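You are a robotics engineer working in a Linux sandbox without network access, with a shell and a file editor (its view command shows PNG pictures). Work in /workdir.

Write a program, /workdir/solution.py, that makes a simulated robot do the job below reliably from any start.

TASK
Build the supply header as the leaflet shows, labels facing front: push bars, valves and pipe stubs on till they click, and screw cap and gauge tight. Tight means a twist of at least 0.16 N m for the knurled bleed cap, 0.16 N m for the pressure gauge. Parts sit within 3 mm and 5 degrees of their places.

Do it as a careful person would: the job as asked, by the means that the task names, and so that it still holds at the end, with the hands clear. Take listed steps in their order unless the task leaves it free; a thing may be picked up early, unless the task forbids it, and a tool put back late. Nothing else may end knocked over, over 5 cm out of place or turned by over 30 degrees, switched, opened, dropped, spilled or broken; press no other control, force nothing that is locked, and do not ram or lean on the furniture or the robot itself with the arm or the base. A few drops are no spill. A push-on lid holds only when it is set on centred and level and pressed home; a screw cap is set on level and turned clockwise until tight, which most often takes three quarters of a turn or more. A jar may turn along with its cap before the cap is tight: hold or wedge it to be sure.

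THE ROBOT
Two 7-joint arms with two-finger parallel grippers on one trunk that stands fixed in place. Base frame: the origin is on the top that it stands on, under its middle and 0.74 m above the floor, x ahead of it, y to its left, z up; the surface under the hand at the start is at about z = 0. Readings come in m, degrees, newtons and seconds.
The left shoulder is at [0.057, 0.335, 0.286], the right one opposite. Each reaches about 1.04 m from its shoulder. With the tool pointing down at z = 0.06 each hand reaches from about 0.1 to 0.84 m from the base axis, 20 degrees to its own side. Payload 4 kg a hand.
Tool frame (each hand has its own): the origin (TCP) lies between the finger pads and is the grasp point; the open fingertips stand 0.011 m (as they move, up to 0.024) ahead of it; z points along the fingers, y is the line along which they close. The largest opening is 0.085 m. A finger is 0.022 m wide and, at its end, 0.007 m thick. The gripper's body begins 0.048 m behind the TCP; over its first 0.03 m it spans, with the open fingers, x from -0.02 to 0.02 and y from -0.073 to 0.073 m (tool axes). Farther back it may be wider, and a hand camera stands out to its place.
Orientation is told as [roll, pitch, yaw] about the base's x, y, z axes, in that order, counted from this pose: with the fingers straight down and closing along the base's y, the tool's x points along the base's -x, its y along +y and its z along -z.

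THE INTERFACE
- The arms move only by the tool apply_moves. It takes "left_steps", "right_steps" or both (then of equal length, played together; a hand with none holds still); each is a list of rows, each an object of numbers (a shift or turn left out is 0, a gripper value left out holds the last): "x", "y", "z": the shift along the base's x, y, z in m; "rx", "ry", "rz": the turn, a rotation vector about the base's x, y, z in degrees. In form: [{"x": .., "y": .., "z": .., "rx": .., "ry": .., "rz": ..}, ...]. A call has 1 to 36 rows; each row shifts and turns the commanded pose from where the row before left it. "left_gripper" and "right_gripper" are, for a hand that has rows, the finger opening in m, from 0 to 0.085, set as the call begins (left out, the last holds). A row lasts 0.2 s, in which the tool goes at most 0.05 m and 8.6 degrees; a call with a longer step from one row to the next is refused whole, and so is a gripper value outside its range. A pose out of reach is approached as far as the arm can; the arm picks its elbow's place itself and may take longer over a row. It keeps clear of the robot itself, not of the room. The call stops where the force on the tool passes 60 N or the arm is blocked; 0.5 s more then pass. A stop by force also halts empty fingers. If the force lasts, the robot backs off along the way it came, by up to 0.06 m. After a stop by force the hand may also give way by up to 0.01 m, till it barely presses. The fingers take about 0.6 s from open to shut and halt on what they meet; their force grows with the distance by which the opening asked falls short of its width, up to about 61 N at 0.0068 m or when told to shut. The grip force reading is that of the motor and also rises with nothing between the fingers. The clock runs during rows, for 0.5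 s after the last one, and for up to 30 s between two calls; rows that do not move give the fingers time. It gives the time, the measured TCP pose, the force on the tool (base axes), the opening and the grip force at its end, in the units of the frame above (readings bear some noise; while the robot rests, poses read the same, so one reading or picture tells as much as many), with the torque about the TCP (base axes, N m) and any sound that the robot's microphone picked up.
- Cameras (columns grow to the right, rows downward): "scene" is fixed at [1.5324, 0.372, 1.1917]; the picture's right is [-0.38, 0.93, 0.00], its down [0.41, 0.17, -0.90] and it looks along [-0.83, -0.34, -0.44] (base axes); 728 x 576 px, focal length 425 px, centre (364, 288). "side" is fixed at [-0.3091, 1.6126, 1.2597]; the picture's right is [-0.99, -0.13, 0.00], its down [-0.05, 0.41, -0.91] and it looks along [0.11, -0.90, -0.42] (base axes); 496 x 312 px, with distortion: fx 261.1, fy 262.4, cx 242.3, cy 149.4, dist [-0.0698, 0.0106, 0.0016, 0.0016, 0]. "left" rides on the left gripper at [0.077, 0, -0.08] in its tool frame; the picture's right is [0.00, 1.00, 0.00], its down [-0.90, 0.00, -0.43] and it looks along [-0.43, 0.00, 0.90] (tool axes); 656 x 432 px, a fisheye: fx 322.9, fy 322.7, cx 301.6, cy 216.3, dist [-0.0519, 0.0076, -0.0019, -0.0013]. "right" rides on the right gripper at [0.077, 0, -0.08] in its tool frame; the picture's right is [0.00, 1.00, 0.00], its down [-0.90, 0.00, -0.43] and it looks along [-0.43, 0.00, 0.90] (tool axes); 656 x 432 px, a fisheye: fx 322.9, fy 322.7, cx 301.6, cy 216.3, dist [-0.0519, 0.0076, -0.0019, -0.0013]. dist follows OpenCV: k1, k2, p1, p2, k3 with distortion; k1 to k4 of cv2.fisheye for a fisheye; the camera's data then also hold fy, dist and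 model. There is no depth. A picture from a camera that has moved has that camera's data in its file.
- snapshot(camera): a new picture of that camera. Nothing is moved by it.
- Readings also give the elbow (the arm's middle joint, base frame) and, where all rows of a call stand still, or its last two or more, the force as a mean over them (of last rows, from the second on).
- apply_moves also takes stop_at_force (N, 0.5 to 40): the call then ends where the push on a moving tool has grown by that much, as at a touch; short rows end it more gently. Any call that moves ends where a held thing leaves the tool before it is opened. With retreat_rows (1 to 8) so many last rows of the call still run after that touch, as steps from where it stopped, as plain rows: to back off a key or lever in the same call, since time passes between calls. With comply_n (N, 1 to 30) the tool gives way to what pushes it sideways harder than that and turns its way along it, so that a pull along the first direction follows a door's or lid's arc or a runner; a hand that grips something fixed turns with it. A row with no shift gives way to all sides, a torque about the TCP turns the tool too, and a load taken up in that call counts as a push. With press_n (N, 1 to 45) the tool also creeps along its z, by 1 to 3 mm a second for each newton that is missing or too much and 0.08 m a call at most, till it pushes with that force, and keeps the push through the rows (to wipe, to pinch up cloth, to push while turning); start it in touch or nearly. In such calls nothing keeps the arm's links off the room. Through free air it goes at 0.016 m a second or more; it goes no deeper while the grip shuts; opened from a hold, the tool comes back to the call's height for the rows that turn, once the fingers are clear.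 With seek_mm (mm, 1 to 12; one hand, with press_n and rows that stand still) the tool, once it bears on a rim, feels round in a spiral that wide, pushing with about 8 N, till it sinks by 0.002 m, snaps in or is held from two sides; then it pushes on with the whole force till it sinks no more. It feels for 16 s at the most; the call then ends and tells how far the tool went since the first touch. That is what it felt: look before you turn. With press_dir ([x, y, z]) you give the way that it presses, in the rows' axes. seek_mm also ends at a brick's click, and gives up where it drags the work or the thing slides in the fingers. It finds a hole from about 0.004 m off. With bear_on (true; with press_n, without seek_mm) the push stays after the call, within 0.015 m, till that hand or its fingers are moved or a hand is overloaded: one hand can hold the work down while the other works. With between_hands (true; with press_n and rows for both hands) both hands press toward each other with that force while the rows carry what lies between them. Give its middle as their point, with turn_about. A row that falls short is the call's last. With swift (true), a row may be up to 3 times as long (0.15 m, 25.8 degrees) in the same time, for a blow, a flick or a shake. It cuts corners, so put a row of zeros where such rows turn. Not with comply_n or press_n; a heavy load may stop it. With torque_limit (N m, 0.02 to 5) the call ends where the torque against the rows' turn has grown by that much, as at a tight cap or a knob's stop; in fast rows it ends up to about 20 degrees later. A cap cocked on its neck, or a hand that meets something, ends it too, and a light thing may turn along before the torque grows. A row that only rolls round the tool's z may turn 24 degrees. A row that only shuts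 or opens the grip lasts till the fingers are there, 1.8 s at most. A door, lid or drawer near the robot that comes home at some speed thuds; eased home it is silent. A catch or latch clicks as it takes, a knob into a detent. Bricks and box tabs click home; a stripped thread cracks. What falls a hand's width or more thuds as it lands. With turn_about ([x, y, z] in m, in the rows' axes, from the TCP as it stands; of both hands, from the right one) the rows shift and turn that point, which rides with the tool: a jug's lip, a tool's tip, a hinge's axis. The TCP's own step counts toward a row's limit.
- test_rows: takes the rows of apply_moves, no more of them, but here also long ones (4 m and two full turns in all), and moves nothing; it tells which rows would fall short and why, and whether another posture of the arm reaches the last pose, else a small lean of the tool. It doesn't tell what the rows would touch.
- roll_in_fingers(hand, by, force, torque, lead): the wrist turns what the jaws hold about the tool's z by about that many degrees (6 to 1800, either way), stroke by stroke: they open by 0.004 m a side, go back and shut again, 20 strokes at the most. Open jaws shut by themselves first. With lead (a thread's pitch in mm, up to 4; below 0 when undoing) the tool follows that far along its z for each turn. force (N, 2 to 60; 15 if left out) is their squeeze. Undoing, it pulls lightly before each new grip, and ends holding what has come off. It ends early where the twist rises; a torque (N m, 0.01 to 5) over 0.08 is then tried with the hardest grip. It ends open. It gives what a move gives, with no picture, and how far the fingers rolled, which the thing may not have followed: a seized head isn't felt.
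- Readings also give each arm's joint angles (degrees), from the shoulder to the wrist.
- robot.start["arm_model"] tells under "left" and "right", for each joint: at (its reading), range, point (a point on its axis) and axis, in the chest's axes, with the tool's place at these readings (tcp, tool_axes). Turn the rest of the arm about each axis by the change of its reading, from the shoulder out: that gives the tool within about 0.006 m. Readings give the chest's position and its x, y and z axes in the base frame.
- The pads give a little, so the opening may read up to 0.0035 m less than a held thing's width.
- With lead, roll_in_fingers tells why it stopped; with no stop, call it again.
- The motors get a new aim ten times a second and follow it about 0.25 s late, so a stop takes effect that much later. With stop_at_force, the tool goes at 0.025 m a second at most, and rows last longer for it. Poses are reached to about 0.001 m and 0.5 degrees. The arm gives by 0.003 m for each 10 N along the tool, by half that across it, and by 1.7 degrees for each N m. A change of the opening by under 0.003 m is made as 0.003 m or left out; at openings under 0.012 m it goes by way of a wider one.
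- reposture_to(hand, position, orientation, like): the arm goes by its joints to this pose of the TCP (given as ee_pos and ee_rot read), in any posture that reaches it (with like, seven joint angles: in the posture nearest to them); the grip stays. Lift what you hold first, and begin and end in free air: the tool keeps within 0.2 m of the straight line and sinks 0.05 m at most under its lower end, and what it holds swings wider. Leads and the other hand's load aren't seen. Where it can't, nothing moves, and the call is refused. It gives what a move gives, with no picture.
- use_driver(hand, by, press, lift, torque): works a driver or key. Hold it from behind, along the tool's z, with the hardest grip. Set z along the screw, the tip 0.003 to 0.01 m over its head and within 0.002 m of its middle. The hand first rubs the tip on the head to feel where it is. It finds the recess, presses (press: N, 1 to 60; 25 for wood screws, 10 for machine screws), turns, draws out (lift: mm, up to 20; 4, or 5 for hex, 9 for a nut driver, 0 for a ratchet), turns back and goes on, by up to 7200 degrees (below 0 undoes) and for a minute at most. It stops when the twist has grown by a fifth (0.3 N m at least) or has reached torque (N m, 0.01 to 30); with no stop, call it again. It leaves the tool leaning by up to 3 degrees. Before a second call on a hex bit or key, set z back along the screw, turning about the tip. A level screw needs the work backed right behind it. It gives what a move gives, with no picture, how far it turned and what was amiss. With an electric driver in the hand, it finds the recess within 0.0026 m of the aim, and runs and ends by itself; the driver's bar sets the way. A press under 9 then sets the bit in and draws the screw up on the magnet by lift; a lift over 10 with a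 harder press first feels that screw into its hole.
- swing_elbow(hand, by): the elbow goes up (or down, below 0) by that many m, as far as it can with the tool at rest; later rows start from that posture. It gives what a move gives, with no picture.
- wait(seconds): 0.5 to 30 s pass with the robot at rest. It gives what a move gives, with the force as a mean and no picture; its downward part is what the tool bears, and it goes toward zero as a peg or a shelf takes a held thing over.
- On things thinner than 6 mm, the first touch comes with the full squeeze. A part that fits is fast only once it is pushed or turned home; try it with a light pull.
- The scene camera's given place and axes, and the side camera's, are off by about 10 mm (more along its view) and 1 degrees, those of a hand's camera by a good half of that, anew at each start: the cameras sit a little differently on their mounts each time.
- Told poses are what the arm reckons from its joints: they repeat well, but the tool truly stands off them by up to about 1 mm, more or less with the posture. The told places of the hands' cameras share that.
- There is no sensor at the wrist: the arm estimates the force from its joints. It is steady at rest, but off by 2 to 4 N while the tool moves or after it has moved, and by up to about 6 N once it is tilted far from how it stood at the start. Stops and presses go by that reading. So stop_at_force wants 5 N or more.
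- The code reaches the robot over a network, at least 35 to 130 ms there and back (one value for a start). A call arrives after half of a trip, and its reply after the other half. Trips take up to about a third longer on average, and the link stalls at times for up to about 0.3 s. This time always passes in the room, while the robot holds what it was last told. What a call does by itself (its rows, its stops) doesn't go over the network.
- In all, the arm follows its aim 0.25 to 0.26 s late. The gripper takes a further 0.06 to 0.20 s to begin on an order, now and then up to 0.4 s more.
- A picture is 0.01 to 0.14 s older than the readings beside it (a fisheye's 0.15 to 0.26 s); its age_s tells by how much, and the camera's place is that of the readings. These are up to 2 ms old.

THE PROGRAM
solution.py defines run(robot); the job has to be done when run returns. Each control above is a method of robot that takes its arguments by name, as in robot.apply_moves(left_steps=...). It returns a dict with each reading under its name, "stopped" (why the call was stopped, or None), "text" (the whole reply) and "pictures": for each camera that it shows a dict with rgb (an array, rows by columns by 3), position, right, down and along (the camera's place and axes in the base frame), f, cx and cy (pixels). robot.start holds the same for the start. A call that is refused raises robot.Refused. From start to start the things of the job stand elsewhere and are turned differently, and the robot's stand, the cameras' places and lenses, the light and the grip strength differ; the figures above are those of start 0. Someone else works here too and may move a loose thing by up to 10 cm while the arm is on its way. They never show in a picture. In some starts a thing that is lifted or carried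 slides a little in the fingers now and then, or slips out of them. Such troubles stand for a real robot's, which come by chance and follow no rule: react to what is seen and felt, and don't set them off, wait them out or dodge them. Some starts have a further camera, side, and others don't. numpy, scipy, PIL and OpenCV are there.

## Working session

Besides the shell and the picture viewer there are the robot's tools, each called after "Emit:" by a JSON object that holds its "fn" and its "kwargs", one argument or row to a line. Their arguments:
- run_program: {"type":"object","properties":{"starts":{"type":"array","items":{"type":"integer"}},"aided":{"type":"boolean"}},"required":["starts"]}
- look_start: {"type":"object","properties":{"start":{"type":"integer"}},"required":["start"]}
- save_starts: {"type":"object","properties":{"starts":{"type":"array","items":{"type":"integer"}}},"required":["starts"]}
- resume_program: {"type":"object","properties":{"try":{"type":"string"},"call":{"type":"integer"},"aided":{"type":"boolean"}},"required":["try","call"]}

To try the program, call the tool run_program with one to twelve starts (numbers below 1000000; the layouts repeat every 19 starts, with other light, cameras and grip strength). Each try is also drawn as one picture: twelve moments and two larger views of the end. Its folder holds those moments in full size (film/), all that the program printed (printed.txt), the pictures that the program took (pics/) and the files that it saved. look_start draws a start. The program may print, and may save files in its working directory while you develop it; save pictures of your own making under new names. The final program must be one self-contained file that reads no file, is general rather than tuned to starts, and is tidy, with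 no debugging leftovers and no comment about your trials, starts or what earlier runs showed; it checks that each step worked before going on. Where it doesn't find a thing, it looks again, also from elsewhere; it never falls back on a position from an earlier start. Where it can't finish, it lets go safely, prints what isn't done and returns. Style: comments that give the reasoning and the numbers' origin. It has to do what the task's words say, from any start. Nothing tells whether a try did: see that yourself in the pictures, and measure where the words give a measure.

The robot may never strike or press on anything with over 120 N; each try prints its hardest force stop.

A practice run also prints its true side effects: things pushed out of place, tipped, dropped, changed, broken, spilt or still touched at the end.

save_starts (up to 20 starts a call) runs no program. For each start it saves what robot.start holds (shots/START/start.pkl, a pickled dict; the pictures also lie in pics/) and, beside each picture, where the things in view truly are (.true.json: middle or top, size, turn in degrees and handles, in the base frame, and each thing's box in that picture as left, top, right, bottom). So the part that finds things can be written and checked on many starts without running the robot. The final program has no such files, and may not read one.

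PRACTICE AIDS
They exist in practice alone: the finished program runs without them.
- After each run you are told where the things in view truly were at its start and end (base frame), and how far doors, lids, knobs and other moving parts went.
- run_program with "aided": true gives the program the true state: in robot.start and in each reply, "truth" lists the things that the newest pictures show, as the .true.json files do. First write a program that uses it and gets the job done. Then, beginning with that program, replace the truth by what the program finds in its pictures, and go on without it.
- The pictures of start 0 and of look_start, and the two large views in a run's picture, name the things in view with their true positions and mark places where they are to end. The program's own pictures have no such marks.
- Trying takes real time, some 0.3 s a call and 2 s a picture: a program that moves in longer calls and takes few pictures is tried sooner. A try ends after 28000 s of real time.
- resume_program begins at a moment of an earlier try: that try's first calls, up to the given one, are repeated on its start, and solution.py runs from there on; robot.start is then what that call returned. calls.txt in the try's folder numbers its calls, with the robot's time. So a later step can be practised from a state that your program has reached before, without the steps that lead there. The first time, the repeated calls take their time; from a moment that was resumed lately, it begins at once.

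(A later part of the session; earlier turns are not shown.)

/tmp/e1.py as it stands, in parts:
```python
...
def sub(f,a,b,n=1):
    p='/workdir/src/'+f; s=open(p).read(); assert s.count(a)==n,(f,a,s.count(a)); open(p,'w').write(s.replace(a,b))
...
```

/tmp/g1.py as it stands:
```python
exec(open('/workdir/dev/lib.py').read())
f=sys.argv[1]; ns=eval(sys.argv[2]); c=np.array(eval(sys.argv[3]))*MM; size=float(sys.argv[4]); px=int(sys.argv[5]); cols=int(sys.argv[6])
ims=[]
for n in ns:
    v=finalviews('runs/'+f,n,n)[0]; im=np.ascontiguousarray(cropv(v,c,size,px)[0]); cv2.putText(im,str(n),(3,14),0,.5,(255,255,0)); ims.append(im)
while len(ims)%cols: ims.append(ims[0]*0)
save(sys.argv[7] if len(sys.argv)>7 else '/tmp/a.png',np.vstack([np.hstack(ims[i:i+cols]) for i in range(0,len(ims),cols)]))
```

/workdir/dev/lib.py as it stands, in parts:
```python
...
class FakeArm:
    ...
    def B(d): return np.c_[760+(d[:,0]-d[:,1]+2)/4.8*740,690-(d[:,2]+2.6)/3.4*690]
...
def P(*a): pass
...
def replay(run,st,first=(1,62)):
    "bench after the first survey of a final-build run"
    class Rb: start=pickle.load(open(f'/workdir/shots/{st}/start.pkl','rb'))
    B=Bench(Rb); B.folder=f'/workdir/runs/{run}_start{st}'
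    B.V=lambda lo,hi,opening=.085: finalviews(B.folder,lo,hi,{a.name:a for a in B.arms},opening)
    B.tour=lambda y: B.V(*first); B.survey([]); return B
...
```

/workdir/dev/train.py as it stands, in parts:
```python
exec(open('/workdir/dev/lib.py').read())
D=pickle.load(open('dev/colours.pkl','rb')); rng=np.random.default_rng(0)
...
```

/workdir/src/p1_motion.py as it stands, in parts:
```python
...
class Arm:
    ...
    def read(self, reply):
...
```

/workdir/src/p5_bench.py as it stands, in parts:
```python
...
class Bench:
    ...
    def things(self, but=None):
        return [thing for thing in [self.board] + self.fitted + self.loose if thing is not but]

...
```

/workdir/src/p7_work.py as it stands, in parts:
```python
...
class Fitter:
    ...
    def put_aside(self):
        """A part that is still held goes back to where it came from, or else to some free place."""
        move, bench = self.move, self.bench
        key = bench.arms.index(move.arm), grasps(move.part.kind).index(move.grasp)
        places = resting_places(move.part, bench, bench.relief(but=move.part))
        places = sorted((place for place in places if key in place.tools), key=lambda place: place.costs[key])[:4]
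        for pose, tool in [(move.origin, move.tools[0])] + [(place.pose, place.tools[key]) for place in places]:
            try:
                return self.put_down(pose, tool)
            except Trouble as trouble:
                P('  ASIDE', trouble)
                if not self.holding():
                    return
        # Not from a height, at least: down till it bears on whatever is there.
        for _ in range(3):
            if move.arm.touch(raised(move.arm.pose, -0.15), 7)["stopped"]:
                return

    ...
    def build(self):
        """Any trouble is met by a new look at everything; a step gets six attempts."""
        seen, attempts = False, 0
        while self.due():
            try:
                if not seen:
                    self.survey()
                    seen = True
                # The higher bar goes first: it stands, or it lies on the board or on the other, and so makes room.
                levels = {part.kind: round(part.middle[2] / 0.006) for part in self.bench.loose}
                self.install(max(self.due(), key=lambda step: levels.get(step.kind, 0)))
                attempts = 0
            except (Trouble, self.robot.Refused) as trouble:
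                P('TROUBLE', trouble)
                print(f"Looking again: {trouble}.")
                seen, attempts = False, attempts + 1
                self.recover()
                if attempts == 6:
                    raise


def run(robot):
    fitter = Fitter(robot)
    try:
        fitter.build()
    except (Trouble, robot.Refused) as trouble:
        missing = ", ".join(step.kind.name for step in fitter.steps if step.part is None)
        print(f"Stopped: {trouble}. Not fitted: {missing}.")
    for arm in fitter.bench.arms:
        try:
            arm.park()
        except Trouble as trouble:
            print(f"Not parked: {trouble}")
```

```bash
cd /workdir; cat src/p6_plan.py
```

```text
# ----------------------------------------------------------------------------------------------
# Grasps, and the way from where a part rests to its seat
# ----------------------------------------------------------------------------------------------

HOVER = 0.08    # this far above a grasp the fingertips clear the tallest part, and the camera sees it well
LIFT = 0.03     # a part is then out of the rack's holes or the clips
# Costs only rank the choices: about 1 is an easy move, 3 a tight or awkward one.
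DETOUR = 6      # setting a part down on the way, which is worth it to avoid a tight squeeze at both ends
FIT, SET_DOWN, TIP_UP, TURN, SHOVE = range(5)


class Grasp:
    """A way to hold a part. It is firm if the part can be pushed or screwed home in it.

    The fingers close level across the frame's z axis and reach depth mm beyond the pivot; the hand is
    tilted about the line along which they close.
    """

    def __init__(self, kind, pivot, depth, azimuth, tilt, firm=False, frame=STANDING, cost=0.0):
        tips = (frame @ shift(np.multiply(pivot, MM)) @ turn("z", azimuth) @ turn("y", tilt) @ HAND_DOWN
                @ shift(0, 0, depth * MM))
        points = carry(inverse(tips), np.vstack([solid.points for solid in kind.shape.solids]))
        # What lies between the pads (22 x 38 mm) decides the width, a valve's handle too.
        between_pads = ((np.abs(points[:, 0]) < 12 * MM) & (points[:, 2] < 0.5 * MM) & (points[:, 2] > -38 * MM)
                        & (np.abs(points[:, 1]) < 42.5 * MM))
        low, high = points[between_pads, 1].min(), points[between_pads, 1].max()
        self.width, self.opening = high - low, high - low + 12 * MM
        self.pose = tips @ shift(0, (low + high) / 2, -fingertip(self.width))
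        self.firm = firm and abs(low + high) < MM
        # The hand as it comes down, and the fingertips once more, as they stand farther out when shut.
        hand, shut = (hand_shape(round(opening / MM)) for opening in (self.opening, self.width))
        self.skin = np.vstack([hand.skin, shut.skin[shut.skin[:, 2] > fingertip(self.opening)]])
        points = carry(inverse(self.pose), kind.shape.skin)
        self.clear = not any((points @ solid.planes[:, :3].T + solid.planes[:, 3] < MM).all(axis=1).any()
                             for solid in hand.solids)
        # A valve's turn is measured best with its handle on the camera's side.
        self.cost = cost + (kind in VALVE.values() and self.firm and self.pose[0, 0] > 0)


def deepest(height, lean):
    """How far leaning fingers may reach beyond a point at this height, and stay 2.5 mm off the top."""
    return (height - 2.5 - 11 * abs(np.sin(np.radians(lean)))) / np.cos(np.radians(lean))


def sides(kind):
    """The azimuths from which a lying part is taken: a valve has its handle under a pad, or between them."""
    return (0,) if kind.round else (0, 68, 112, 180, 248, 292)


@functools.cache
def grasps(kind):
    """All the grasps in which a part of this kind can be carried."""
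    found = []
    if kind in BAR.values():
        # Between the two middle spigots, which is at its centre of mass: as it stands, and on either side.
        for azimuth, tilt in itertools.product((90, 270), (0, 15, -15, 30, -30)):
            found.append(Grasp(kind, (0, 0, 16), deepest(15, tilt), azimuth, tilt, firm=True))
            found += [Grasp(kind, (0, 0, 3), deepest(15, tilt), azimuth, tilt,
                            frame=shift(0, 0, 13 * MM) @ turn("y", side)) for side in (90, -90)]
        return [grasp for grasp in found if grasp.clear]
    # From above. A valve is taken by both collars if there is room, since it then can't cock in the
    # fingers; beside the gauge there may be room for no more than the fingertips. Turned by over
    # 20 degrees, a pad would catch its handle.
    if kind in VALVE.values():
        pivot, depths, tilts, azimuths = 42, (25, 21, 9, 4), range(-30, 31, 15), (0, 17, -17, 180, 197, 163)
    elif kind in STUB.values():
        pivot, depths, tilts, azimuths = 56, (19,), range(-30, 31, 10), (0,)
    else:
        pivot, depths, tilts, azimuths = (9, (7,), (0,), (0,)) if kind is CAP else (26, (11,), (0,), (0,))
    for depth, azimuth, tilt in itertools.product(depths, azimuths, tilts):
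        found.append(Grasp(kind, (0, 0, pivot), depth, azimuth, tilt, firm=True, cost=(depths[0] - depth) ** 2 / 120))
    # From the side or aslant, as it can be held while it lies, with the hand either way round.
    length, radius = kind.shape.corners[:, 2].max() / MM, kind.shape.corners[:, 1].max() / MM
    for azimuth, tilt, flip in itertools.product(sides(kind), range(30, 136, 15), (0, 1)):
        pivot = length / 2 + min(8.5, length / 2.5) * np.cos(np.radians(tilt))
        found.append(Grasp(kind, (0, 0, pivot), deepest(radius, 90 - tilt), azimuth + 180 * flip, tilt * (-1) ** flip))
    # Upside down, by its foot.
    found += [Grasp(kind, (0, 0, 7), 6, 0, tilt) for tilt in (165, 180, 195) if kind not in STUB.values()]
    # To get it away from something that it stands or lies against: off the pads' middle, near one end,
    # or across both ends.
    for aside, (pivot, tilt) in itertools.product((6, -6), ((length - 9, 0), (9, 180))):
        found.append(Grasp(kind, (aside, 0, pivot), 5, 0, tilt, cost=4))
    for azimuth, tilt, flip, pivot in itertools.product(sides(kind), (60, 90, 120), (0, 1), (9, length - 9)):
        if length > 50:
            found.append(Grasp(kind, (0, 0, pivot), deepest(radius, 90 - tilt), azimuth + 180 * flip,
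                               tilt * (-1) ** flip, cost=4))
    for azimuth, flip, aside in itertools.product(sides(kind), (0, 180), (0, 0.9, -0.9)):
        found.append(Grasp(kind, (0, aside * radius, 0), deepest(radius, 15), 90 + flip, 0, cost=3 * abs(aside),
                           frame=shift(0, 0, length / 2 * MM) @ turn("z", azimuth) @ turn("y", 90)))
    return [grasp for grasp in found if grasp.clear]


def crowding(relief, points):
    """What it costs to have these points of the hand there: the nearer to other things, the more."""
    if relief.gap(points, 2) < 0.5 * MM:
        return np.inf
    return sum(cost for margin, cost in ((6, 3), (12, 1), (24, 0.5)) if relief.gap(points, margin) < 0.5 * MM)


def effort(arm, tool):
    """What it costs an arm to come down to this pose.

    An arm is stiffest in the middle of its reach. Its wrist is at its ends with the hand turned
    straight away from its shoulder, and within about 0.13 m of the other shoulder the arms would meet.
    """
    if not (arm.reaches(tool) and arm.reaches(raised(tool, HOVER))):
        return np.inf
    wrist = arm.wrist_at(tool)
    outward = abs(wrapped(heading(-tool[:3, 0]) - arm.azimuth(wrist)))
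    apart = min(np.linalg.norm((point - arm.shoulder * [1, -1, 1])[:2]) for point in (wrist, tool[:3, 3]))
    return (np.interp(arm.stretch(tool), (0.25, 0.265, 0.3, 0.6, 0.72), (4, 0.9, 0.2, 0.2, 1.4))
            + np.interp(outward, (0, 25, 180), (3, 0.4, 0)) + np.interp(apart, (0.11, 0.2), (9, 0)))


def handiest(choices, bench):
    """The arm and the pose that are easiest, out of pairs of a cost and a pose of the tool."""
    cost, arm, tool = min(((cost + effort(arm, tool) + arm.parked, arm, tool)
                           for (cost, tool), arm in itertools.product(choices, bench.arms)), key=lambda entry: entry[0])
    if cost == np.inf:
        raise Trouble(f"neither arm gets to {tool[:3, 3].round(3)}")
    return arm, tool


def squared(kind, pose):
    """A bar that has come to rest rolled is turned onto its nearest face as the pads close on it."""
    if kind not in BAR.values():
        return pose
    axis, roll = shift(0, 0, 13 * MM), heading(pose[2, [2, 0]])
    return pose @ axis @ turn("y", (roll + 45) % 90 - 45) @ inverse(axis)


class Place:
    """A pose of a part, with the cost and the tool's pose for holding it there by each arm and grasp."""

    def __init__(self, kind, pose, arms, relief, is_seat=False):
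        self.pose, self.is_seat = pose, is_seat
        self.costs, self.tools = np.full((len(arms), len(grasps(kind))), np.inf), {}
        pose = squared(kind, pose)
        if kind not in BAR.values() and abs(pose[2, 2]) < 0.8:
            # However a lying part is rolled, it is taken as from the nearest of its sides.
            pose = pose @ turn("z", min((wrapped(heading(pose[2]) - side) for side in sides(kind)), key=abs))
        spins = [pose @ turn("z", spun) for spun in (range(0, 360, 15) if kind.round else (0,))]
        for (g, grasp), spun in itertools.product(enumerate(grasps(kind)), spins):
            tool = spun @ grasp.pose
            # The fingers close level, so that they come down on either side of the part.
            if abs(tool[2, 1]) > 0.1 or tool[2, 2] > -0.45 or (is_seat and not grasp.firm):
                continue
            efforts = [effort(arm, tool) for arm in arms]
            if min(efforts) == np.inf:
                continue
            room, lean = crowding(relief, carry(tool, grasp.skin)), (angle(tool[:3, 2], -UP) / 30) ** 2
            # At a seat the neighbours are known to 1 mm and fixed, but an upright hand pushes straightest.
            cost = 0.4 * room + 2 * lean if is_seat else room + lean
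            for a in np.flatnonzero(np.add(efforts, cost) < self.costs[:, g]):
                self.costs[a, g], self.tools[a, g] = efforts[a] + cost, tool


def free_places(kind, bench, relief, counts):
    """So many poses for each of a kind's rests (by its index), on the table or the board, with room all round."""
    y = bench.board.middle[1]
    spots = lattice((0.13, y - 0.34, 0), (0.46, y + 0.35, MM), 0.02).reshape(-1, 3)
    spots[:, 2] = relief.under(spots)
    spots = spots[(spots[:, 2] < (BOARD_TOP + 1) * MM) & (relief.under(spots, 24) < spots[:, 2] + 9 * MM)]
    places = []
    for index, count in counts.items():
        rest, fitting = kind.rests[index], []
        skin = carry(rest, kind.shape.skin[::3])
        for choice in np.random.default_rng(0).permutation(len(spots) * 12)[:3000]:
            if len(fitting) == count:
                break
            pose = shift(spots[choice // 12]) @ turn("z", 30 * (choice % 12))
            points, top = carry(pose, skin), pose[2, 3]
            if (np.abs(relief.under(points) - top).max() < MM and relief.under(points, 12).max() < top + 5 * MM
                    and points[:, 2].min() > top - MM):
                fitting.append(pose @ rest)
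        for pose in fitting:
            places.append(Place(kind, pose, bench.arms, relief))
            places[-1].costs += sum(relief.gap(carry(raised(pose, 0.014), kind.shape.skin), margin) < 0
                                    for margin in (20, 36))
    return places


def resting_places(part, bench, relief):
    """Places to set a part down: standing, lying and, if that is how it is now, upside down."""
    kind = part.kind
    counts = ({0: 60, 2: 30} if kind in STUB.values() else {0: 60, 1: 30} if kind.round else
              {0: 150 if kind in VALVE.values() else 100, 1: 40, 2: 40})
    if part.pose[2, 2] < -0.9:
        counts[-1] = 30
    return free_places(kind, bench, relief, counts)


def safe_height(arm, start, end, relief, load=np.zeros((0, 3))):
    """No higher than it takes to pass 20 mm over all that is within 36 mm of the way.

    A load gets 15 mm more, as it can slide down by almost the pads' length and still be held.
    """
    points = np.vstack([hand_shape(85).skin, load])
    path = [start] + arm.arc(start, end, False) + arm.arc(start, end, True)
    return max(pose[2, 3] - relief.gap(carry(pose, points), 36) for pose in path) + (23 if len(load) else 8) * MM


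class Move:
    """One arm takes a part in one grasp, and brings it through these poses of the tool to the goal."""

    def __init__(self, how, cost, part, arm, grasp, tools, goal):
        self.how, self.cost, self.part, self.arm, self.grasp = how, cost, part, arm, grasp
        self.tools, self.origin, self.goal, self.path = tools, part.pose, goal, None

    def possible(self, bench):
        """Looks for a path that the arm can go in one posture, as changing it would swing the load high and fast."""
        arm, start, end, paths = self.arm, self.tools[0], self.tools[-1], [self.tools]
        if self.how in (FIT, SET_DOWN):
            load = carry(inverse(start) @ self.origin, self.part.shape.skin)
            height = safe_height(arm, raised(start, LIFT), raised(end, LIFT), bench.relief(but=self.part), load)
            ends = [arm.aloft(raised(tool, LIFT), height) for tool in (start, end)]
            paths = [[start, ends[0]] + arm.arc(*ends, long_way) + [end] for long_way in (False, True)]
        for self.path in paths:
            if arm.postures([raised(start, HOVER)] + self.path, 7):
                return True
            self.cost += 1      # turning the long way round
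        return False


def cheapest(moves, bench):
    """The best of the moves that the arms can make, or None."""
    best = None
    for move in sorted(moves, key=lambda move: move.cost)[:80]:
        bound = best.cost if best else np.inf
        if move.cost < bound and move.possible(bench) and move.cost < bound:
            best = move
    return best


def carries(part, here, places, onward, bench):
    """For each arm and grasp, the best of the moves to these places, from which going on costs onward."""
    # Of two places the nearer is better.
    moves, onward = [], np.add(onward, [2 * np.linalg.norm((place.pose - part.pose)[:2, 3]) * (not place.is_seat)
                                        for place in places])
    for (a, arm), (g, grasp) in itertools.product(enumerate(bench.arms), enumerate(grasps(part.kind))):
        costs = onward + [place.costs[a, g] for place in places] + here.costs[a, g]
        for p in np.argsort(costs)[:3]:
            if costs[p] < np.inf:
                # Changing arms takes some ten seconds.
                moves.append(Move(FIT if places[p].is_seat else SET_DOWN, costs[p] + grasp.cost + 0.3 * arm.parked,
                                  part, arm, grasp, [here.tools[a, g], places[p].tools[a, g]], places[p].pose))
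    return moves


def ways_to_seat(part, seat, bench, via_table):
    """The first moves of ways to the seat, which may lead over up to three places on the table."""
    kind, relief = part.kind, bench.relief(but=part)
    places = [Place(kind, seat, bench.arms, relief, is_seat=True)]
    if via_table:
        places += resting_places(part, bench, relief)
    costs = np.array([place.costs + [grasp.cost for grasp in grasps(kind)] for place in places])
    onward = np.r_[0, np.full(len(places) - 1, np.inf)]
    for _ in range(3):
        arrival = (costs + onward[:, None, None]).min(axis=0)
        onward[1:] = (costs[1:] + arrival).min(axis=(1, 2), initial=np.inf) + DETOUR
    return carries(part, Place(kind, part.pose, bench.arms, relief), places, onward, bench)


@functools.cache
def spigot_grasps(kind, tilt):
    # 43 mm up and 4 mm deep, leaning fingertips stay clear of both the spigot's collar and the table.
    return [Grasp(kind, (0, y, 43), 4, azimuth, tilt * side)
            for y in SPIGOTS[1:] for azimuth, side in ((0, 1), (180, -1))]


def tippings(part, pose, bench, relief):
    """Moves that roll a bar, lying at this pose, upright over its lower edge.

    Only a spigot can be held all the way, and in that grip the bar's 4 N would swing it round, so the
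    edge stays 1.5 mm over the table. From 49 degrees on, the bar falls upright by itself; 65 are the
    least that leave a reserve. Drawing the edge along by up to the bar's width saves room.
    """
    side, moves = np.sign(pose[2, 0]), []
    edge = shift(-13 * side * MM, 0, 0)

    def rolled(degrees, drawn):
        return shift(drawn * pose[:3, 2]) @ pose @ edge @ turn("y", side * degrees) @ inverse(edge)

    for roll, drawn in itertools.product((90, 77, 65), (0, 13 * MM, 26 * MM)):
        way = [pose] + [raised(rolled(share * roll, share * drawn), 1.5 * MM) for share in np.linspace(0, 1, 21)[1:]]
        goal = rolled(90, drawn)
        swept = np.vstack([carry(raised(there, MM), part.shape.skin) for there in (way[10], way[-1], goal)])
        cost = crowding(relief, swept) + (90 - roll) / 15 + drawn / 0.02
        for lean in {roll - 45, roll // 2, 45} if cost < np.inf else ():
            for grasp, arm in itertools.product(spigot_grasps(part.kind, side * (90 - lean)), bench.arms):
                tools = [there @ grasp.pose for there in way]
                total = cost + max(effort(arm, tool) for tool in tools[::10])
                if total < np.inf:
                    total += crowding(relief, np.vstack([carry(tool, grasp.skin) for tool in tools[::10]]))
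                    moves.append(Move(TIP_UP, total, part, arm, grasp, tools, goal))
    return moves


def ways_upright(part, bench, via_table):
    """For a bar on its side: tip it up where it lies, or first carry it to where there is more room."""
    relief = bench.relief(but=part)
    moves = tippings(part, part.pose, bench, relief) if abs(part.pose[2, 0]) > 0.998 else []
    if via_table:
        places = free_places(part.kind, bench, relief, {1: 40, 2: 40})
        onward = [min((move.cost for move in tippings(part, place.pose, bench, relief)), default=np.inf) + DETOUR
                  for place in places]
        moves += carries(part, Place(part.kind, part.pose, bench.arms, relief), places, onward, bench)
    return moves


def shoves(part, bench):
    """Moves in which shut fingertips push a part that can't be taken to where it has more room."""
    relief, with_part, hand, moves = bench.relief(but=part), bench.relief(), hand_shape(0).skin, []
    skin = carry(part.pose, part.shape.skin)
    # Drawn in a little, or it could not slide along what it touches.
    core, floor = skin + 0.2 * (part.middle - skin) * [1, 1, 0], skin[:, 2].min()
    lengthwise = min(part.pose[:3, 1], part.pose[:3, 2], key=lambda axis: abs(axis[2]))
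    for direction in range(0, 360, 15):
        along, ends = turn("z", direction)[:3, 0], []
        for length in np.arange(0.01, 0.15, 0.01):
            if relief.gap(core + length * along, 0) < -3 * MM:
                break
            tight = sum(relief.under(skin + length * along, margin).max() > floor + 0.015 for margin in (6, 12, 24, 36))
            taking = Place(part.kind, shift(length * along) @ part.pose, bench.arms, relief).costs.min()
            ends.append((min(taking, 2 * DETOUR) + tight + length / 0.04, length))
        # A push along the part or square to it keeps it from turning off the fingertips.
        askew = abs(np.sin(np.radians(2 * (direction - heading(lengthwise)))))
        # Just over the top that it lies on, half way up, or just over the board's edge.
        for height, yaw, pitch in itertools.product((3, 9, 21), range(0, 360, 90), (0, 20, -20)) if ends[2:] else ():
            cost, length = min(ends[2:])
            tips = tool_pose([*part.middle[:2], floor + (height + abs(pitch) / 5) * MM], direction + yaw, pitch)
            inside = tips @ shift(0, 0, -fingertip(0))
            # The fingers come down at the first spot behind the part that is free by 4 mm.
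            behind = (shift(-back * along) @ inside for back in np.arange(0, part.shape.radius + 0.03, 2 * MM))
            start = next((tool for tool in behind if with_part.gap(carry(tool, hand), 4) > 0), None)
            if start is None or tips[2, 3] > skin[:, 2].max() - 6 * MM:
                continue
            tools = [shift(share * (length + 4 * MM) * along) @ start for share in np.linspace(0, 1, 8)]
            cost += 2 * askew + height / 10 + abs(pitch) / 20
            cost += crowding(relief, np.vstack([carry(tool, hand) for tool in tools]))
            moves += [Move(SHOVE, cost + max(effort(arm, start), effort(arm, tools[-1])), part, arm, None, tools, None)
                      for arm in bench.arms]
    return moves


def turnings(valve, yaw, lost, bench):
    """Moves that turn a seated valve, which is off by this yaw, back by that and what gets lost: 45 degrees at most.

    With their tips 3 mm above the handle, the fingers hold the upper collar from any side, even past a stub.
    """
    relief, moves, yaws = bench.relief(but=valve), [], np.linspace(yaw, yaw - np.clip(yaw + lost, -45, 45), 3)
    for azimuth, tilt in itertools.product(range(0, 360, 15), (0, 10, -10)):
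        grasp = Grasp(valve.kind, (0, 0, 45), 0, azimuth, tilt)
        tools = [valve.pose @ turn("z", turned) @ grasp.pose for turned in yaws]
        cost = abs(tilt) / 5 + crowding(relief, np.vstack([carry(tool, grasp.skin) for tool in tools]))
        # A pad that closes right over the handle tends to pull the valve square to itself.
        cost += 2 * DETOUR * (abs(azimuth % 180 - 90) < 40)
        moves += [Move(TURN, cost + effort(arm, tools[0]) + arm.parked, valve, arm, grasp, tools, None)
                  for arm in bench.arms if grasp.clear]
    return moves


def on_seat(part, seat):
    return np.linalg.norm((part.pose - seat)[:2, 3]) < 5 * MM and part.pose[2, 2] > 0.9


def choose_move(kind, seat, bench):
    """The first move for whichever loose part of this kind gets to the seat most easily."""
    parts = [part for part in bench.loose if part.kind is kind]
    if not parts:
        raise Trouble(f"no {kind.name} is to be seen")
    # One that is on the board goes first, before the header grows round it.
    parts = [part for part in parts if part.overlaps(bench.board)] or parts
    for via_table in (False, True):
        moves = []
        for part in parts:
            if kind in BAR.values() and squared(kind, part.pose)[2, 2] < 0.5:
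                moves += ways_upright(part, bench, via_table)
            else:
                moves += ways_to_seat(part, seat, bench, via_table)
        best = cheapest(moves, bench)
        if best and (via_table or best.cost < 2 * DETOUR):
            return best
    if any(bench.drop_shadow(part) for part in parts):
        return choose_move(kind, seat, bench)
    # Shoving is of no use if it is the seat that no hand gets at.
    parts = [part for part in parts if not on_seat(part, seat)
             and Place(kind, seat, bench.arms, bench.relief(but=part), is_seat=True).costs.min() < np.inf]
    best = cheapest([move for part in parts for move in shoves(part, bench)], bench)
    if best is None:
        raise Trouble(f"no {kind.name} can be got to its seat")
    return best
```

```bash
cd /workdir; export OMP_NUM_THREADS=1 OPENBLAS_NUM_THREADS=1
cat > /tmp/h2.py <<'EOF'
exec(open('/tmp/e1.py').read().split('# --- motion')[0])
sub('p7_work.py','''        """Any trouble is met by a new look at everything; a step gets six attempts."""
''','''        """Any trouble is met by a new look at everything; a step gets six attempts.

        That goes for a refused call too, and for a fit or a plan that breaks down on odd pictures.
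        """
''')
sub('p7_work.py','''            except (Trouble, self.robot.Refused) as trouble:
                P('TROUBLE', trouble)
''','''            except Exception as trouble:
                P('TROUBLE', repr(trouble))
''')
sub('p7_work.py','''    except (Trouble, robot.Refused) as trouble:
        missing''','''    except Exception as trouble:
        missing''')
sub('p7_work.py','''        except Trouble as trouble:
            print(f"Not parked: {trouble}")''','''        except (Trouble, robot.Refused) as trouble:
            print(f"Not parked: {trouble}")''')
EOF
python3 /tmp/h2.py
ls runs/026_start263/pics | head -40 | tr '\n' ' '
cat > /tmp/h3.py <<'EOF'
exec(open('/workdir/dev/lib.py').read())
for st in (263,258,264,266):
    t=time.time(); B=replay('026',st); print(st,len(B.loose),round(time.time()-t,1),sorted(p.kind.name for p in B.loose))
EOF
python3 /tmp/h3.py
```

```text
000_left.json 000_left.png 000_right.json 000_right.png 000_scene.json 000_scene.png 007_right.json 007_right.png 012_right.json 012_right.png 017_right.json 017_right.png 021_right.json 021_right.png 026_right.json 026_right.png 030_right.json 030_right.png 038_left.json 038_left.png 042_left.json 042_left.png 047_left.json 047_left.png 051_left.json 051_left.png 056_left.json 056_left.png 061_left.json 061_left.png 
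Still running in the background as job /tmp/bash_jobs.1000/b604ddce12c0 (pid 4154).
```

```bash
cd /workdir; export OMP_NUM_THREADS=1 OPENBLAS_NUM_THREADS=1
python3 /tmp/g1.py 026_start259 "[490,511,533]" "[265,310,100]" .26 400 3 /tmp/a1.png; python3 /tmp/g1.py 026_start264 "[534,555,576]" "[265,310,100]" .26 400 3 /tmp/a2.png
python3 -c "
import cv2,numpy as np
cv2.imwrite('/tmp/a.png',np.vstack([cv2.imread('/tmp/a1.png'),cv2.imread('/tmp/a2.png')]))"; ls runs/026_start259/pics | tail -8 | tr '\n' ' '; ls runs/026_start264/pics | tail -8 | tr '\n' ' '
```

```text
511_left.json 511_left.png 515_left.json 515_left.png 523_left.json 523_left.png 533_left.json 533_left.png 555_left.json 555_left.png 559_left.json 559_left.png 566_left.json 566_left.png 576_left.json 576_left.png 
```

View /tmp/a.png

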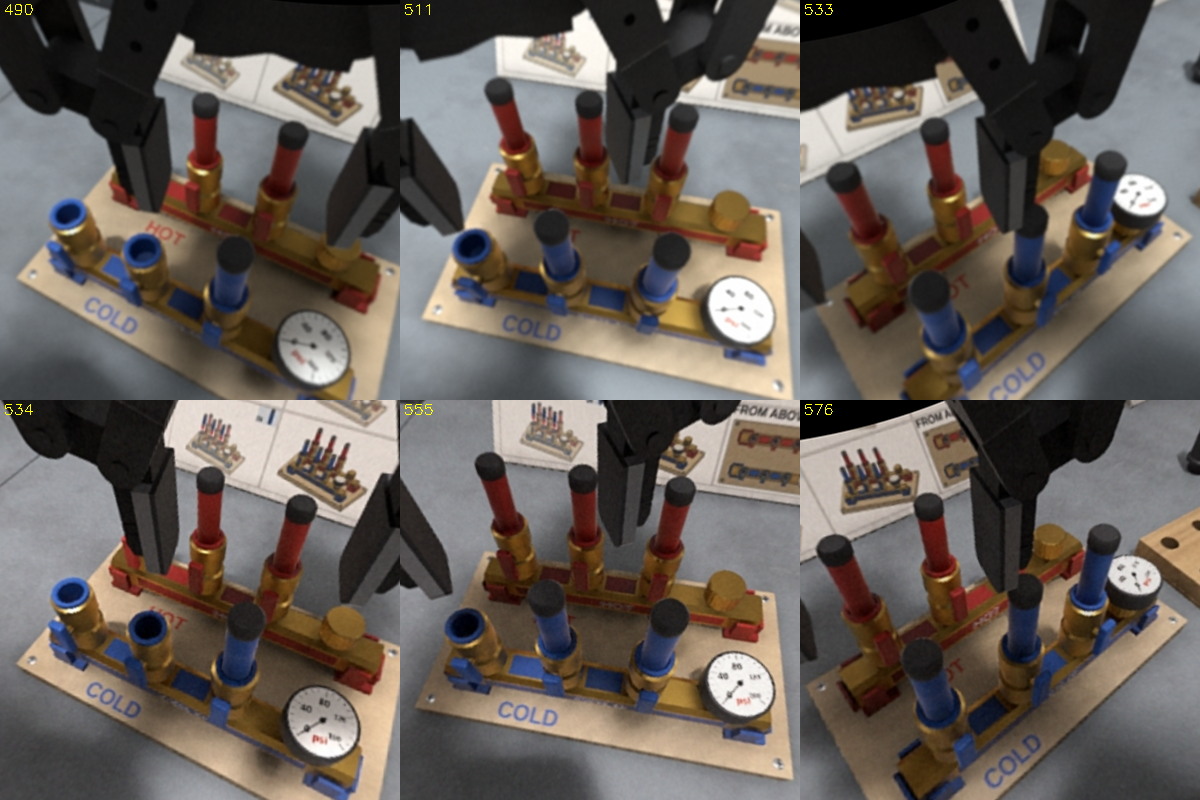

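```bash
cd /workdir; J=/tmp/bash_jobs.1000/b604ddce12c0; cat $J/stdout | tail -5; cat $J/stderr | tail; ps aux --sort=-%cpu | head -5; which py-spy; nproc
```

```text
000_left.json 000_left.png 000_right.json 000_right.png 000_scene.json 000_scene.png 007_right.json 007_right.png 012_right.json 012_right.png 017_right.json 017_right.png 021_right.json 021_right.png 026_right.json 026_right.png 030_right.json 030_right.png 038_left.json 038_left.png 042_left.json 042_left.png 047_left.json 047_left.png 051_left.json 051_left.png 056_left.json 056_left.png 061_left.json 061_left.png 263 17 177.0 ['bleed cap', 'blue bar', 'blue stub', 'blue stub', 'blue stub', 'blue valve', 'blue valve', 'blue valve', 'gauge', 'rack', 'red bar', 'red stub', 'red stub', 'red stub', 'red valve', 'red valve', 'red valve']
258 17 107.7 ['bleed cap', 'blue bar', 'blue stub', 'blue stub', 'blue stub', 'blue valve', 'blue valve', 'blue valve', 'gauge', 'rack', 'red bar', 'red stub', 'red stub', 'red stub', 'red valve', 'red valve', 'red valve']
264 17 148.8 ['bleed cap', 'blue bar', 'blue stub', 'blue stub', 'blue stub', 'blue valve', 'blue valve', 'blue valve', 'gauge', 'rack', 'red bar', 'red stub', 'red stub', 'red stub', 'red valve', 'red valve', 'red valve']
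266 17 150.3 ['bleed cap', 'blue bar', 'blue stub', 'blue stub', 'blue stub', 'blue valve', 'blue valve', 'blue valve', 'gauge', 'rack', 'red bar', 'red stub', 'red stub', 'red stub', 'red valve', 'red valve', 'red valve']
USER       PID %CPU %MEM    VSZ   RSS TTY      STAT START   TIME COMMAND
root         1  0.7  0.3  66360 14020 ?        S<Ll 07:15   3:54 /process_api --firecracker-init --addr 0.0.0.0:2024 --max-ws-buffer-size 32768 --block-local-connections --log-vsock-port 5002 --control-vsock-port 5001 --listen-vsock-port 2024 --tcp-readiness-only --auth-required
root      3979  0.4  0.0      0     0 ?        I    15:54   0:03 [kdamond.0]
root      4166  0.0  0.0      0     0 ?        I    16:08   0:00 [kworker/0:0-virtio_vsock]
2which: no py-spy in (/usr/local/sbin:/usr/local/bin:/usr/sbin:/usr/bin:/sbin:/bin)
```

```bash
cd /workdir; export OMP_NUM_THREADS=1 OPENBLAS_NUM_THREADS=1
cat > /tmp/h4.py <<'EOF'
exec(open('/workdir/dev/lib.py').read())
import cProfile,pstats
pr=cProfile.Profile(); pr.enable(); t=time.time(); c=time.process_time(); B=replay('026',258); pr.disable(); print(time.time()-t,time.process_time()-c)
pstats.Stats(pr).sort_stats('cumtime').print_stats(22)
pickle.dump(([(p.kind.name,p.pose) for p in B.things()],{a.name:(a.mount,a.grey) for a in B.arms},B.clutter),open('/tmp/b258.pkl','wb'))
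EOF
python3 /tmp/h4.py | cut -c1-150
```

```text
119.34889626502991 118.98900107700001
         8365334 function calls (8365306 primitive calls) in 119.349 seconds

   Ordered by: cumulative time
   List reduced from 439 to 22 due to restriction <22>

   ncalls  tottime  percall  cumtime  percall filename:lineno(function)
        1    0.002    0.002  119.349  119.349 <string>:142(replay)
        1    0.004    0.004  119.328  119.328 /workdir/src/p5_bench.py:74(survey)
        8    0.039    0.005   94.907   11.863 /workdir/src/p4_search.py:223(search)
       37   22.008    0.595   50.415    1.363 /workdir/src/p4_search.py:74(guesses)
      115    0.002    0.000   38.263    0.333 /workdir/src/p4_search.py:172(settle)
     2642    1.039    0.000   36.185    0.014 /workdir/src/p3_vision.py:134(edges)
      115    0.007    0.000   35.756    0.311 /workdir/src/p4_search.py:160(fit_part)
      146    0.119    0.001   32.053    0.220 /workdir/src/p3_vision.py:171(fit)
     3808   14.954    0.004   29.803    0.008 /workdir/src/p3_vision.py:92(colours)
   469123   21.367    0.000   21.367    0.000 {method 'reduce' of 'numpy.ufunc' objects}
     5303    2.347    0.000   21.308    0.004 /workdir/src/p2_shapes.py:119(cast)
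     4487   12.233    0.003   17.748    0.004 /workdir/src/p4_search.py:70(cells)
     2642    1.996    0.001   17.641    0.007 /workdir/src/p3_vision.py:102(outline)
    96476    9.199    0.000   17.191    0.000 /workdir/src/p2_shapes.py:39(depth)
        2    0.000    0.000   14.409    7.204 /workdir/src/p5_bench.py:68(find_board)
        3    1.758    0.586   13.903    4.634 /workdir/src/p4_search.py:57(__init__)
   102493    0.140    0.000   11.586    0.000 {method 'sum' of 'numpy.ndarray' objects}
       36    0.254    0.007    8.035    0.223 /workdir/src/p4_search.py:25(template)
    22440    0.982    0.000    7.010    0.000 /workdir/src/p3_vision.py:83(find)
    17948    0.186    0.000    5.515    0.000 /workdir/src/p4_search.py:72(<genexpr>)
```

```bash
cd /workdir; for s in 258 264 266; do echo == $s; cat runs/026_start$s/printed.txt; done; sed -n 68,108p runs/026_start258/calls.txt | cut -c1-170
```

```text
== 258
Looking again: the fingers met something on the way down to the red bar.
== 264
Looking again: the gauge does not go in.
== 266
Looking again: the bleed cap is not in the fingers as it should be.
68 134.9 s snapshot
69 136.2 s apply_moves
70 137.1 s apply_moves
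71 138.9 s apply_moves
72 141.0 s apply_moves
73 142.4 s apply_moves
74 144.2 s apply_moves
75 145.2 s wait
76 145.2 s snapshot
77 151.7 s test_rows
78 154.2 s apply_moves
79 155.2 s wait
80 155.3 s snapshot
81 158.9 s apply_moves
82 159.8 s apply_moves
83 161.3 s apply_moves
84 161.4 s test_rows
85 169.2 s apply_moves
86 170.9 s apply_moves
87 172.0 s wait
88 172.0 s snapshot
89 172.1 s test_rows
90 175.9 s apply_moves
91 177.0 s wait
92 177.0 s snapshot
93 177.1 s test_rows
94 180.4 s apply_moves
95 181.5 s wait
96 181.5 s snapshot
97 181.6 s test_rows
98 184.9 s apply_moves
99 186.0 s wait
100 186.0 s snapshot
101 186.1 s test_rows
102 189.0 s apply_moves
103 190.1 s wait
104 190.1 s snapshot
105 190.2 s test_rows
106 193.9 s apply_moves
107 194.9 s wait
108 195.0 s snapshot
```

```bash
cd /workdir; export OMP_NUM_THREADS=1 OPENBLAS_NUM_THREADS=1
cat > /tmp/h5.py <<'EOF'
import cv2,numpy as np,glob,sys
f=sys.argv[1]; ns=eval(sys.argv[2]); cols=int(sys.argv[3]); ims=[]
for n in ns:
    p=glob.glob(f'/workdir/runs/{f}/pics/{n:03d}_*.png')[0]; im=cv2.imread(p); cv2.putText(im,str(n),(3,18),0,.7,(0,255,255),2); ims.append(im)
while len(ims)%cols: ims.append(ims[0]*0)
cv2.imwrite(sys.argv[4] if len(sys.argv)>4 else '/tmp/a.png',np.vstack([np.hstack(ims[i:i+cols]) for i in range(0,len(ims),cols)]))
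EOF
for s in 258 264 266; do ls runs/026_start$s/pics/*.png | xargs -n1 basename | head -45 | tr '\n' ' '; echo; done
python3 /tmp/h5.py 026_start258 "[68,76,80,88]" 2
```

```text
000_left.png 000_right.png 000_scene.png 000_side.png 009_right.png 013_right.png 018_right.png 022_right.png 027_right.png 031_right.png 039_left.png 046_left.png 054_left.png 059_left.png 064_left.png 068_left.png 073_left.png 081_left.png 091_left.png 096_left.png 105_left.png 109_left.png 114_left.png 118_left.png 123_left.png 127_left.png 131_left.png 141_right.png 145_right.png 150_right.png 154_right.png 158_right.png 163_right.png 167_right.png 175_left.png 182_left.png 191_left.png 201_left.png 205_left.png 213_left.png 222_left.png 229_right.png 237_right.png 251_right.png 255_right.png 
000_left.png 000_right.png 000_scene.png 000_side.png 007_right.png 012_right.png 017_right.png 021_right.png 026_right.png 030_right.png 037_left.png 042_left.png 047_left.png 051_left.png 056_left.png 061_left.png 066_left.png 075_left.png 084_left.png 093_right.png 101_right.png 118_right.png 122_right.png 130_right.png 142_right.png 153_right.png 158_right.png 162_right.png 166_right.png 171_right.png 175_right.png 179_right.png 188_left.png 192_left.png 197_left.png 201_left.png 205_left.png 209_left.png 214_left.png 221_right.png 229_right.png 241_right.png 245_right.png 252_right.png 265_right.png 
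000_left.png 000_right.png 000_scene.png 000_side.png 007_right.png 012_right.png 017_right.png 021_right.png 026_right.png 030_right.png 037_left.png 042_left.png 047_left.png 051_left.png 056_left.png 061_left.png 066_left.png 075_left.png 084_left.png 093_right.png 101_right.png 110_right.png 115_right.png 123_right.png 135_right.png 139_right.png 148_right.png 152_right.png 157_right.png 161_right.png 165_right.png 169_right.png 173_right.png 182_left.png 186_left.png 191_left.png 195_left.png 199_left.png 203_left.png 208_left.png 213_left.png 220_left.png 233_left.png 239_left.png 247_left.png xargs: basename: terminated by signal 13
xargs: basename: terminated by signal 13
xargs: basename: terminated by signal 13
Traceback (most recent call last):
  File "/tmp/h5.py", line 4, in <module>
    p=glob.glob(f'/workdir/runs/{f}/pics/{n:03d}_*.png')[0]; im=cv2.imread(p); cv2.putText(im,str(n),(3,18),0,.7,(0,255,255),2); ims.append(im)
      ~~~~~~~~~~~~~~~~~~~~~~~~~~~~~~~~~~~~~~~~~~~~~~~~~~^^^
IndexError: list index out of range
```

View /tmp/a.png

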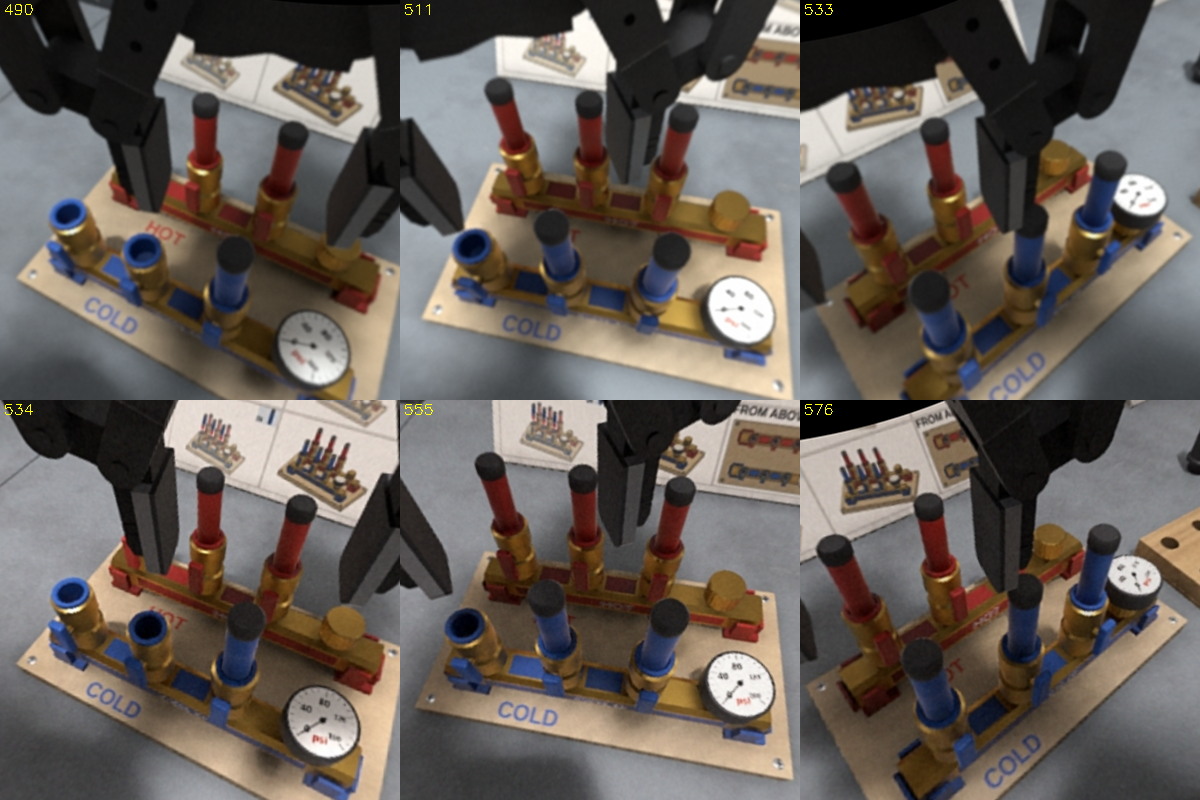

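```bash
cd /workdir; python3 /tmp/h5.py 026_start258 "[73,81,91,96,105,109]" 2 /tmp/a.png; python3 /tmp/h5.py 026_start264 "[118,122,130,142]" 2 /tmp/b.png;  python3 /tmp/h5.py 026_start266 "[135,139,148,208]" 2 /tmp/c.png; cat runs/026_start258/calls.txt | sed -n 50,90p | tr '\n' ';'
```

```text
50 80.9 s test_rows;51 85.1 s apply_moves;52 86.1 s wait;53 86.1 s snapshot;54 86.2 s test_rows;55 88.8 s apply_moves;56 89.8 s wait;57 89.8 s snapshot;58 119.9 s test_rows;59 123.9 s apply_moves;60 124.9 s wait;61 125.0 s snapshot;62 128.8 s apply_moves;63 129.8 s apply_moves;64 130.9 s apply_moves;65 131.1 s test_rows;66 133.8 s apply_moves;67 134.8 s wait;68 134.9 s snapshot;69 136.2 s apply_moves;70 137.1 s apply_moves;71 138.9 s apply_moves;72 141.0 s apply_moves;73 142.4 s apply_moves;74 144.2 s apply_moves;75 145.2 s wait;76 145.2 s snapshot;77 151.7 s test_rows;78 154.2 s apply_moves;79 155.2 s wait;80 155.3 s snapshot;81 158.9 s apply_moves;82 159.8 s apply_moves;83 161.3 s apply_moves;84 161.4 s test_rows;85 169.2 s apply_moves;86 170.9 s apply_moves;87 172.0 s wait;88 172.0 s snapshot;89 172.1 s test_rows;90 175.9 s apply_moves;
```

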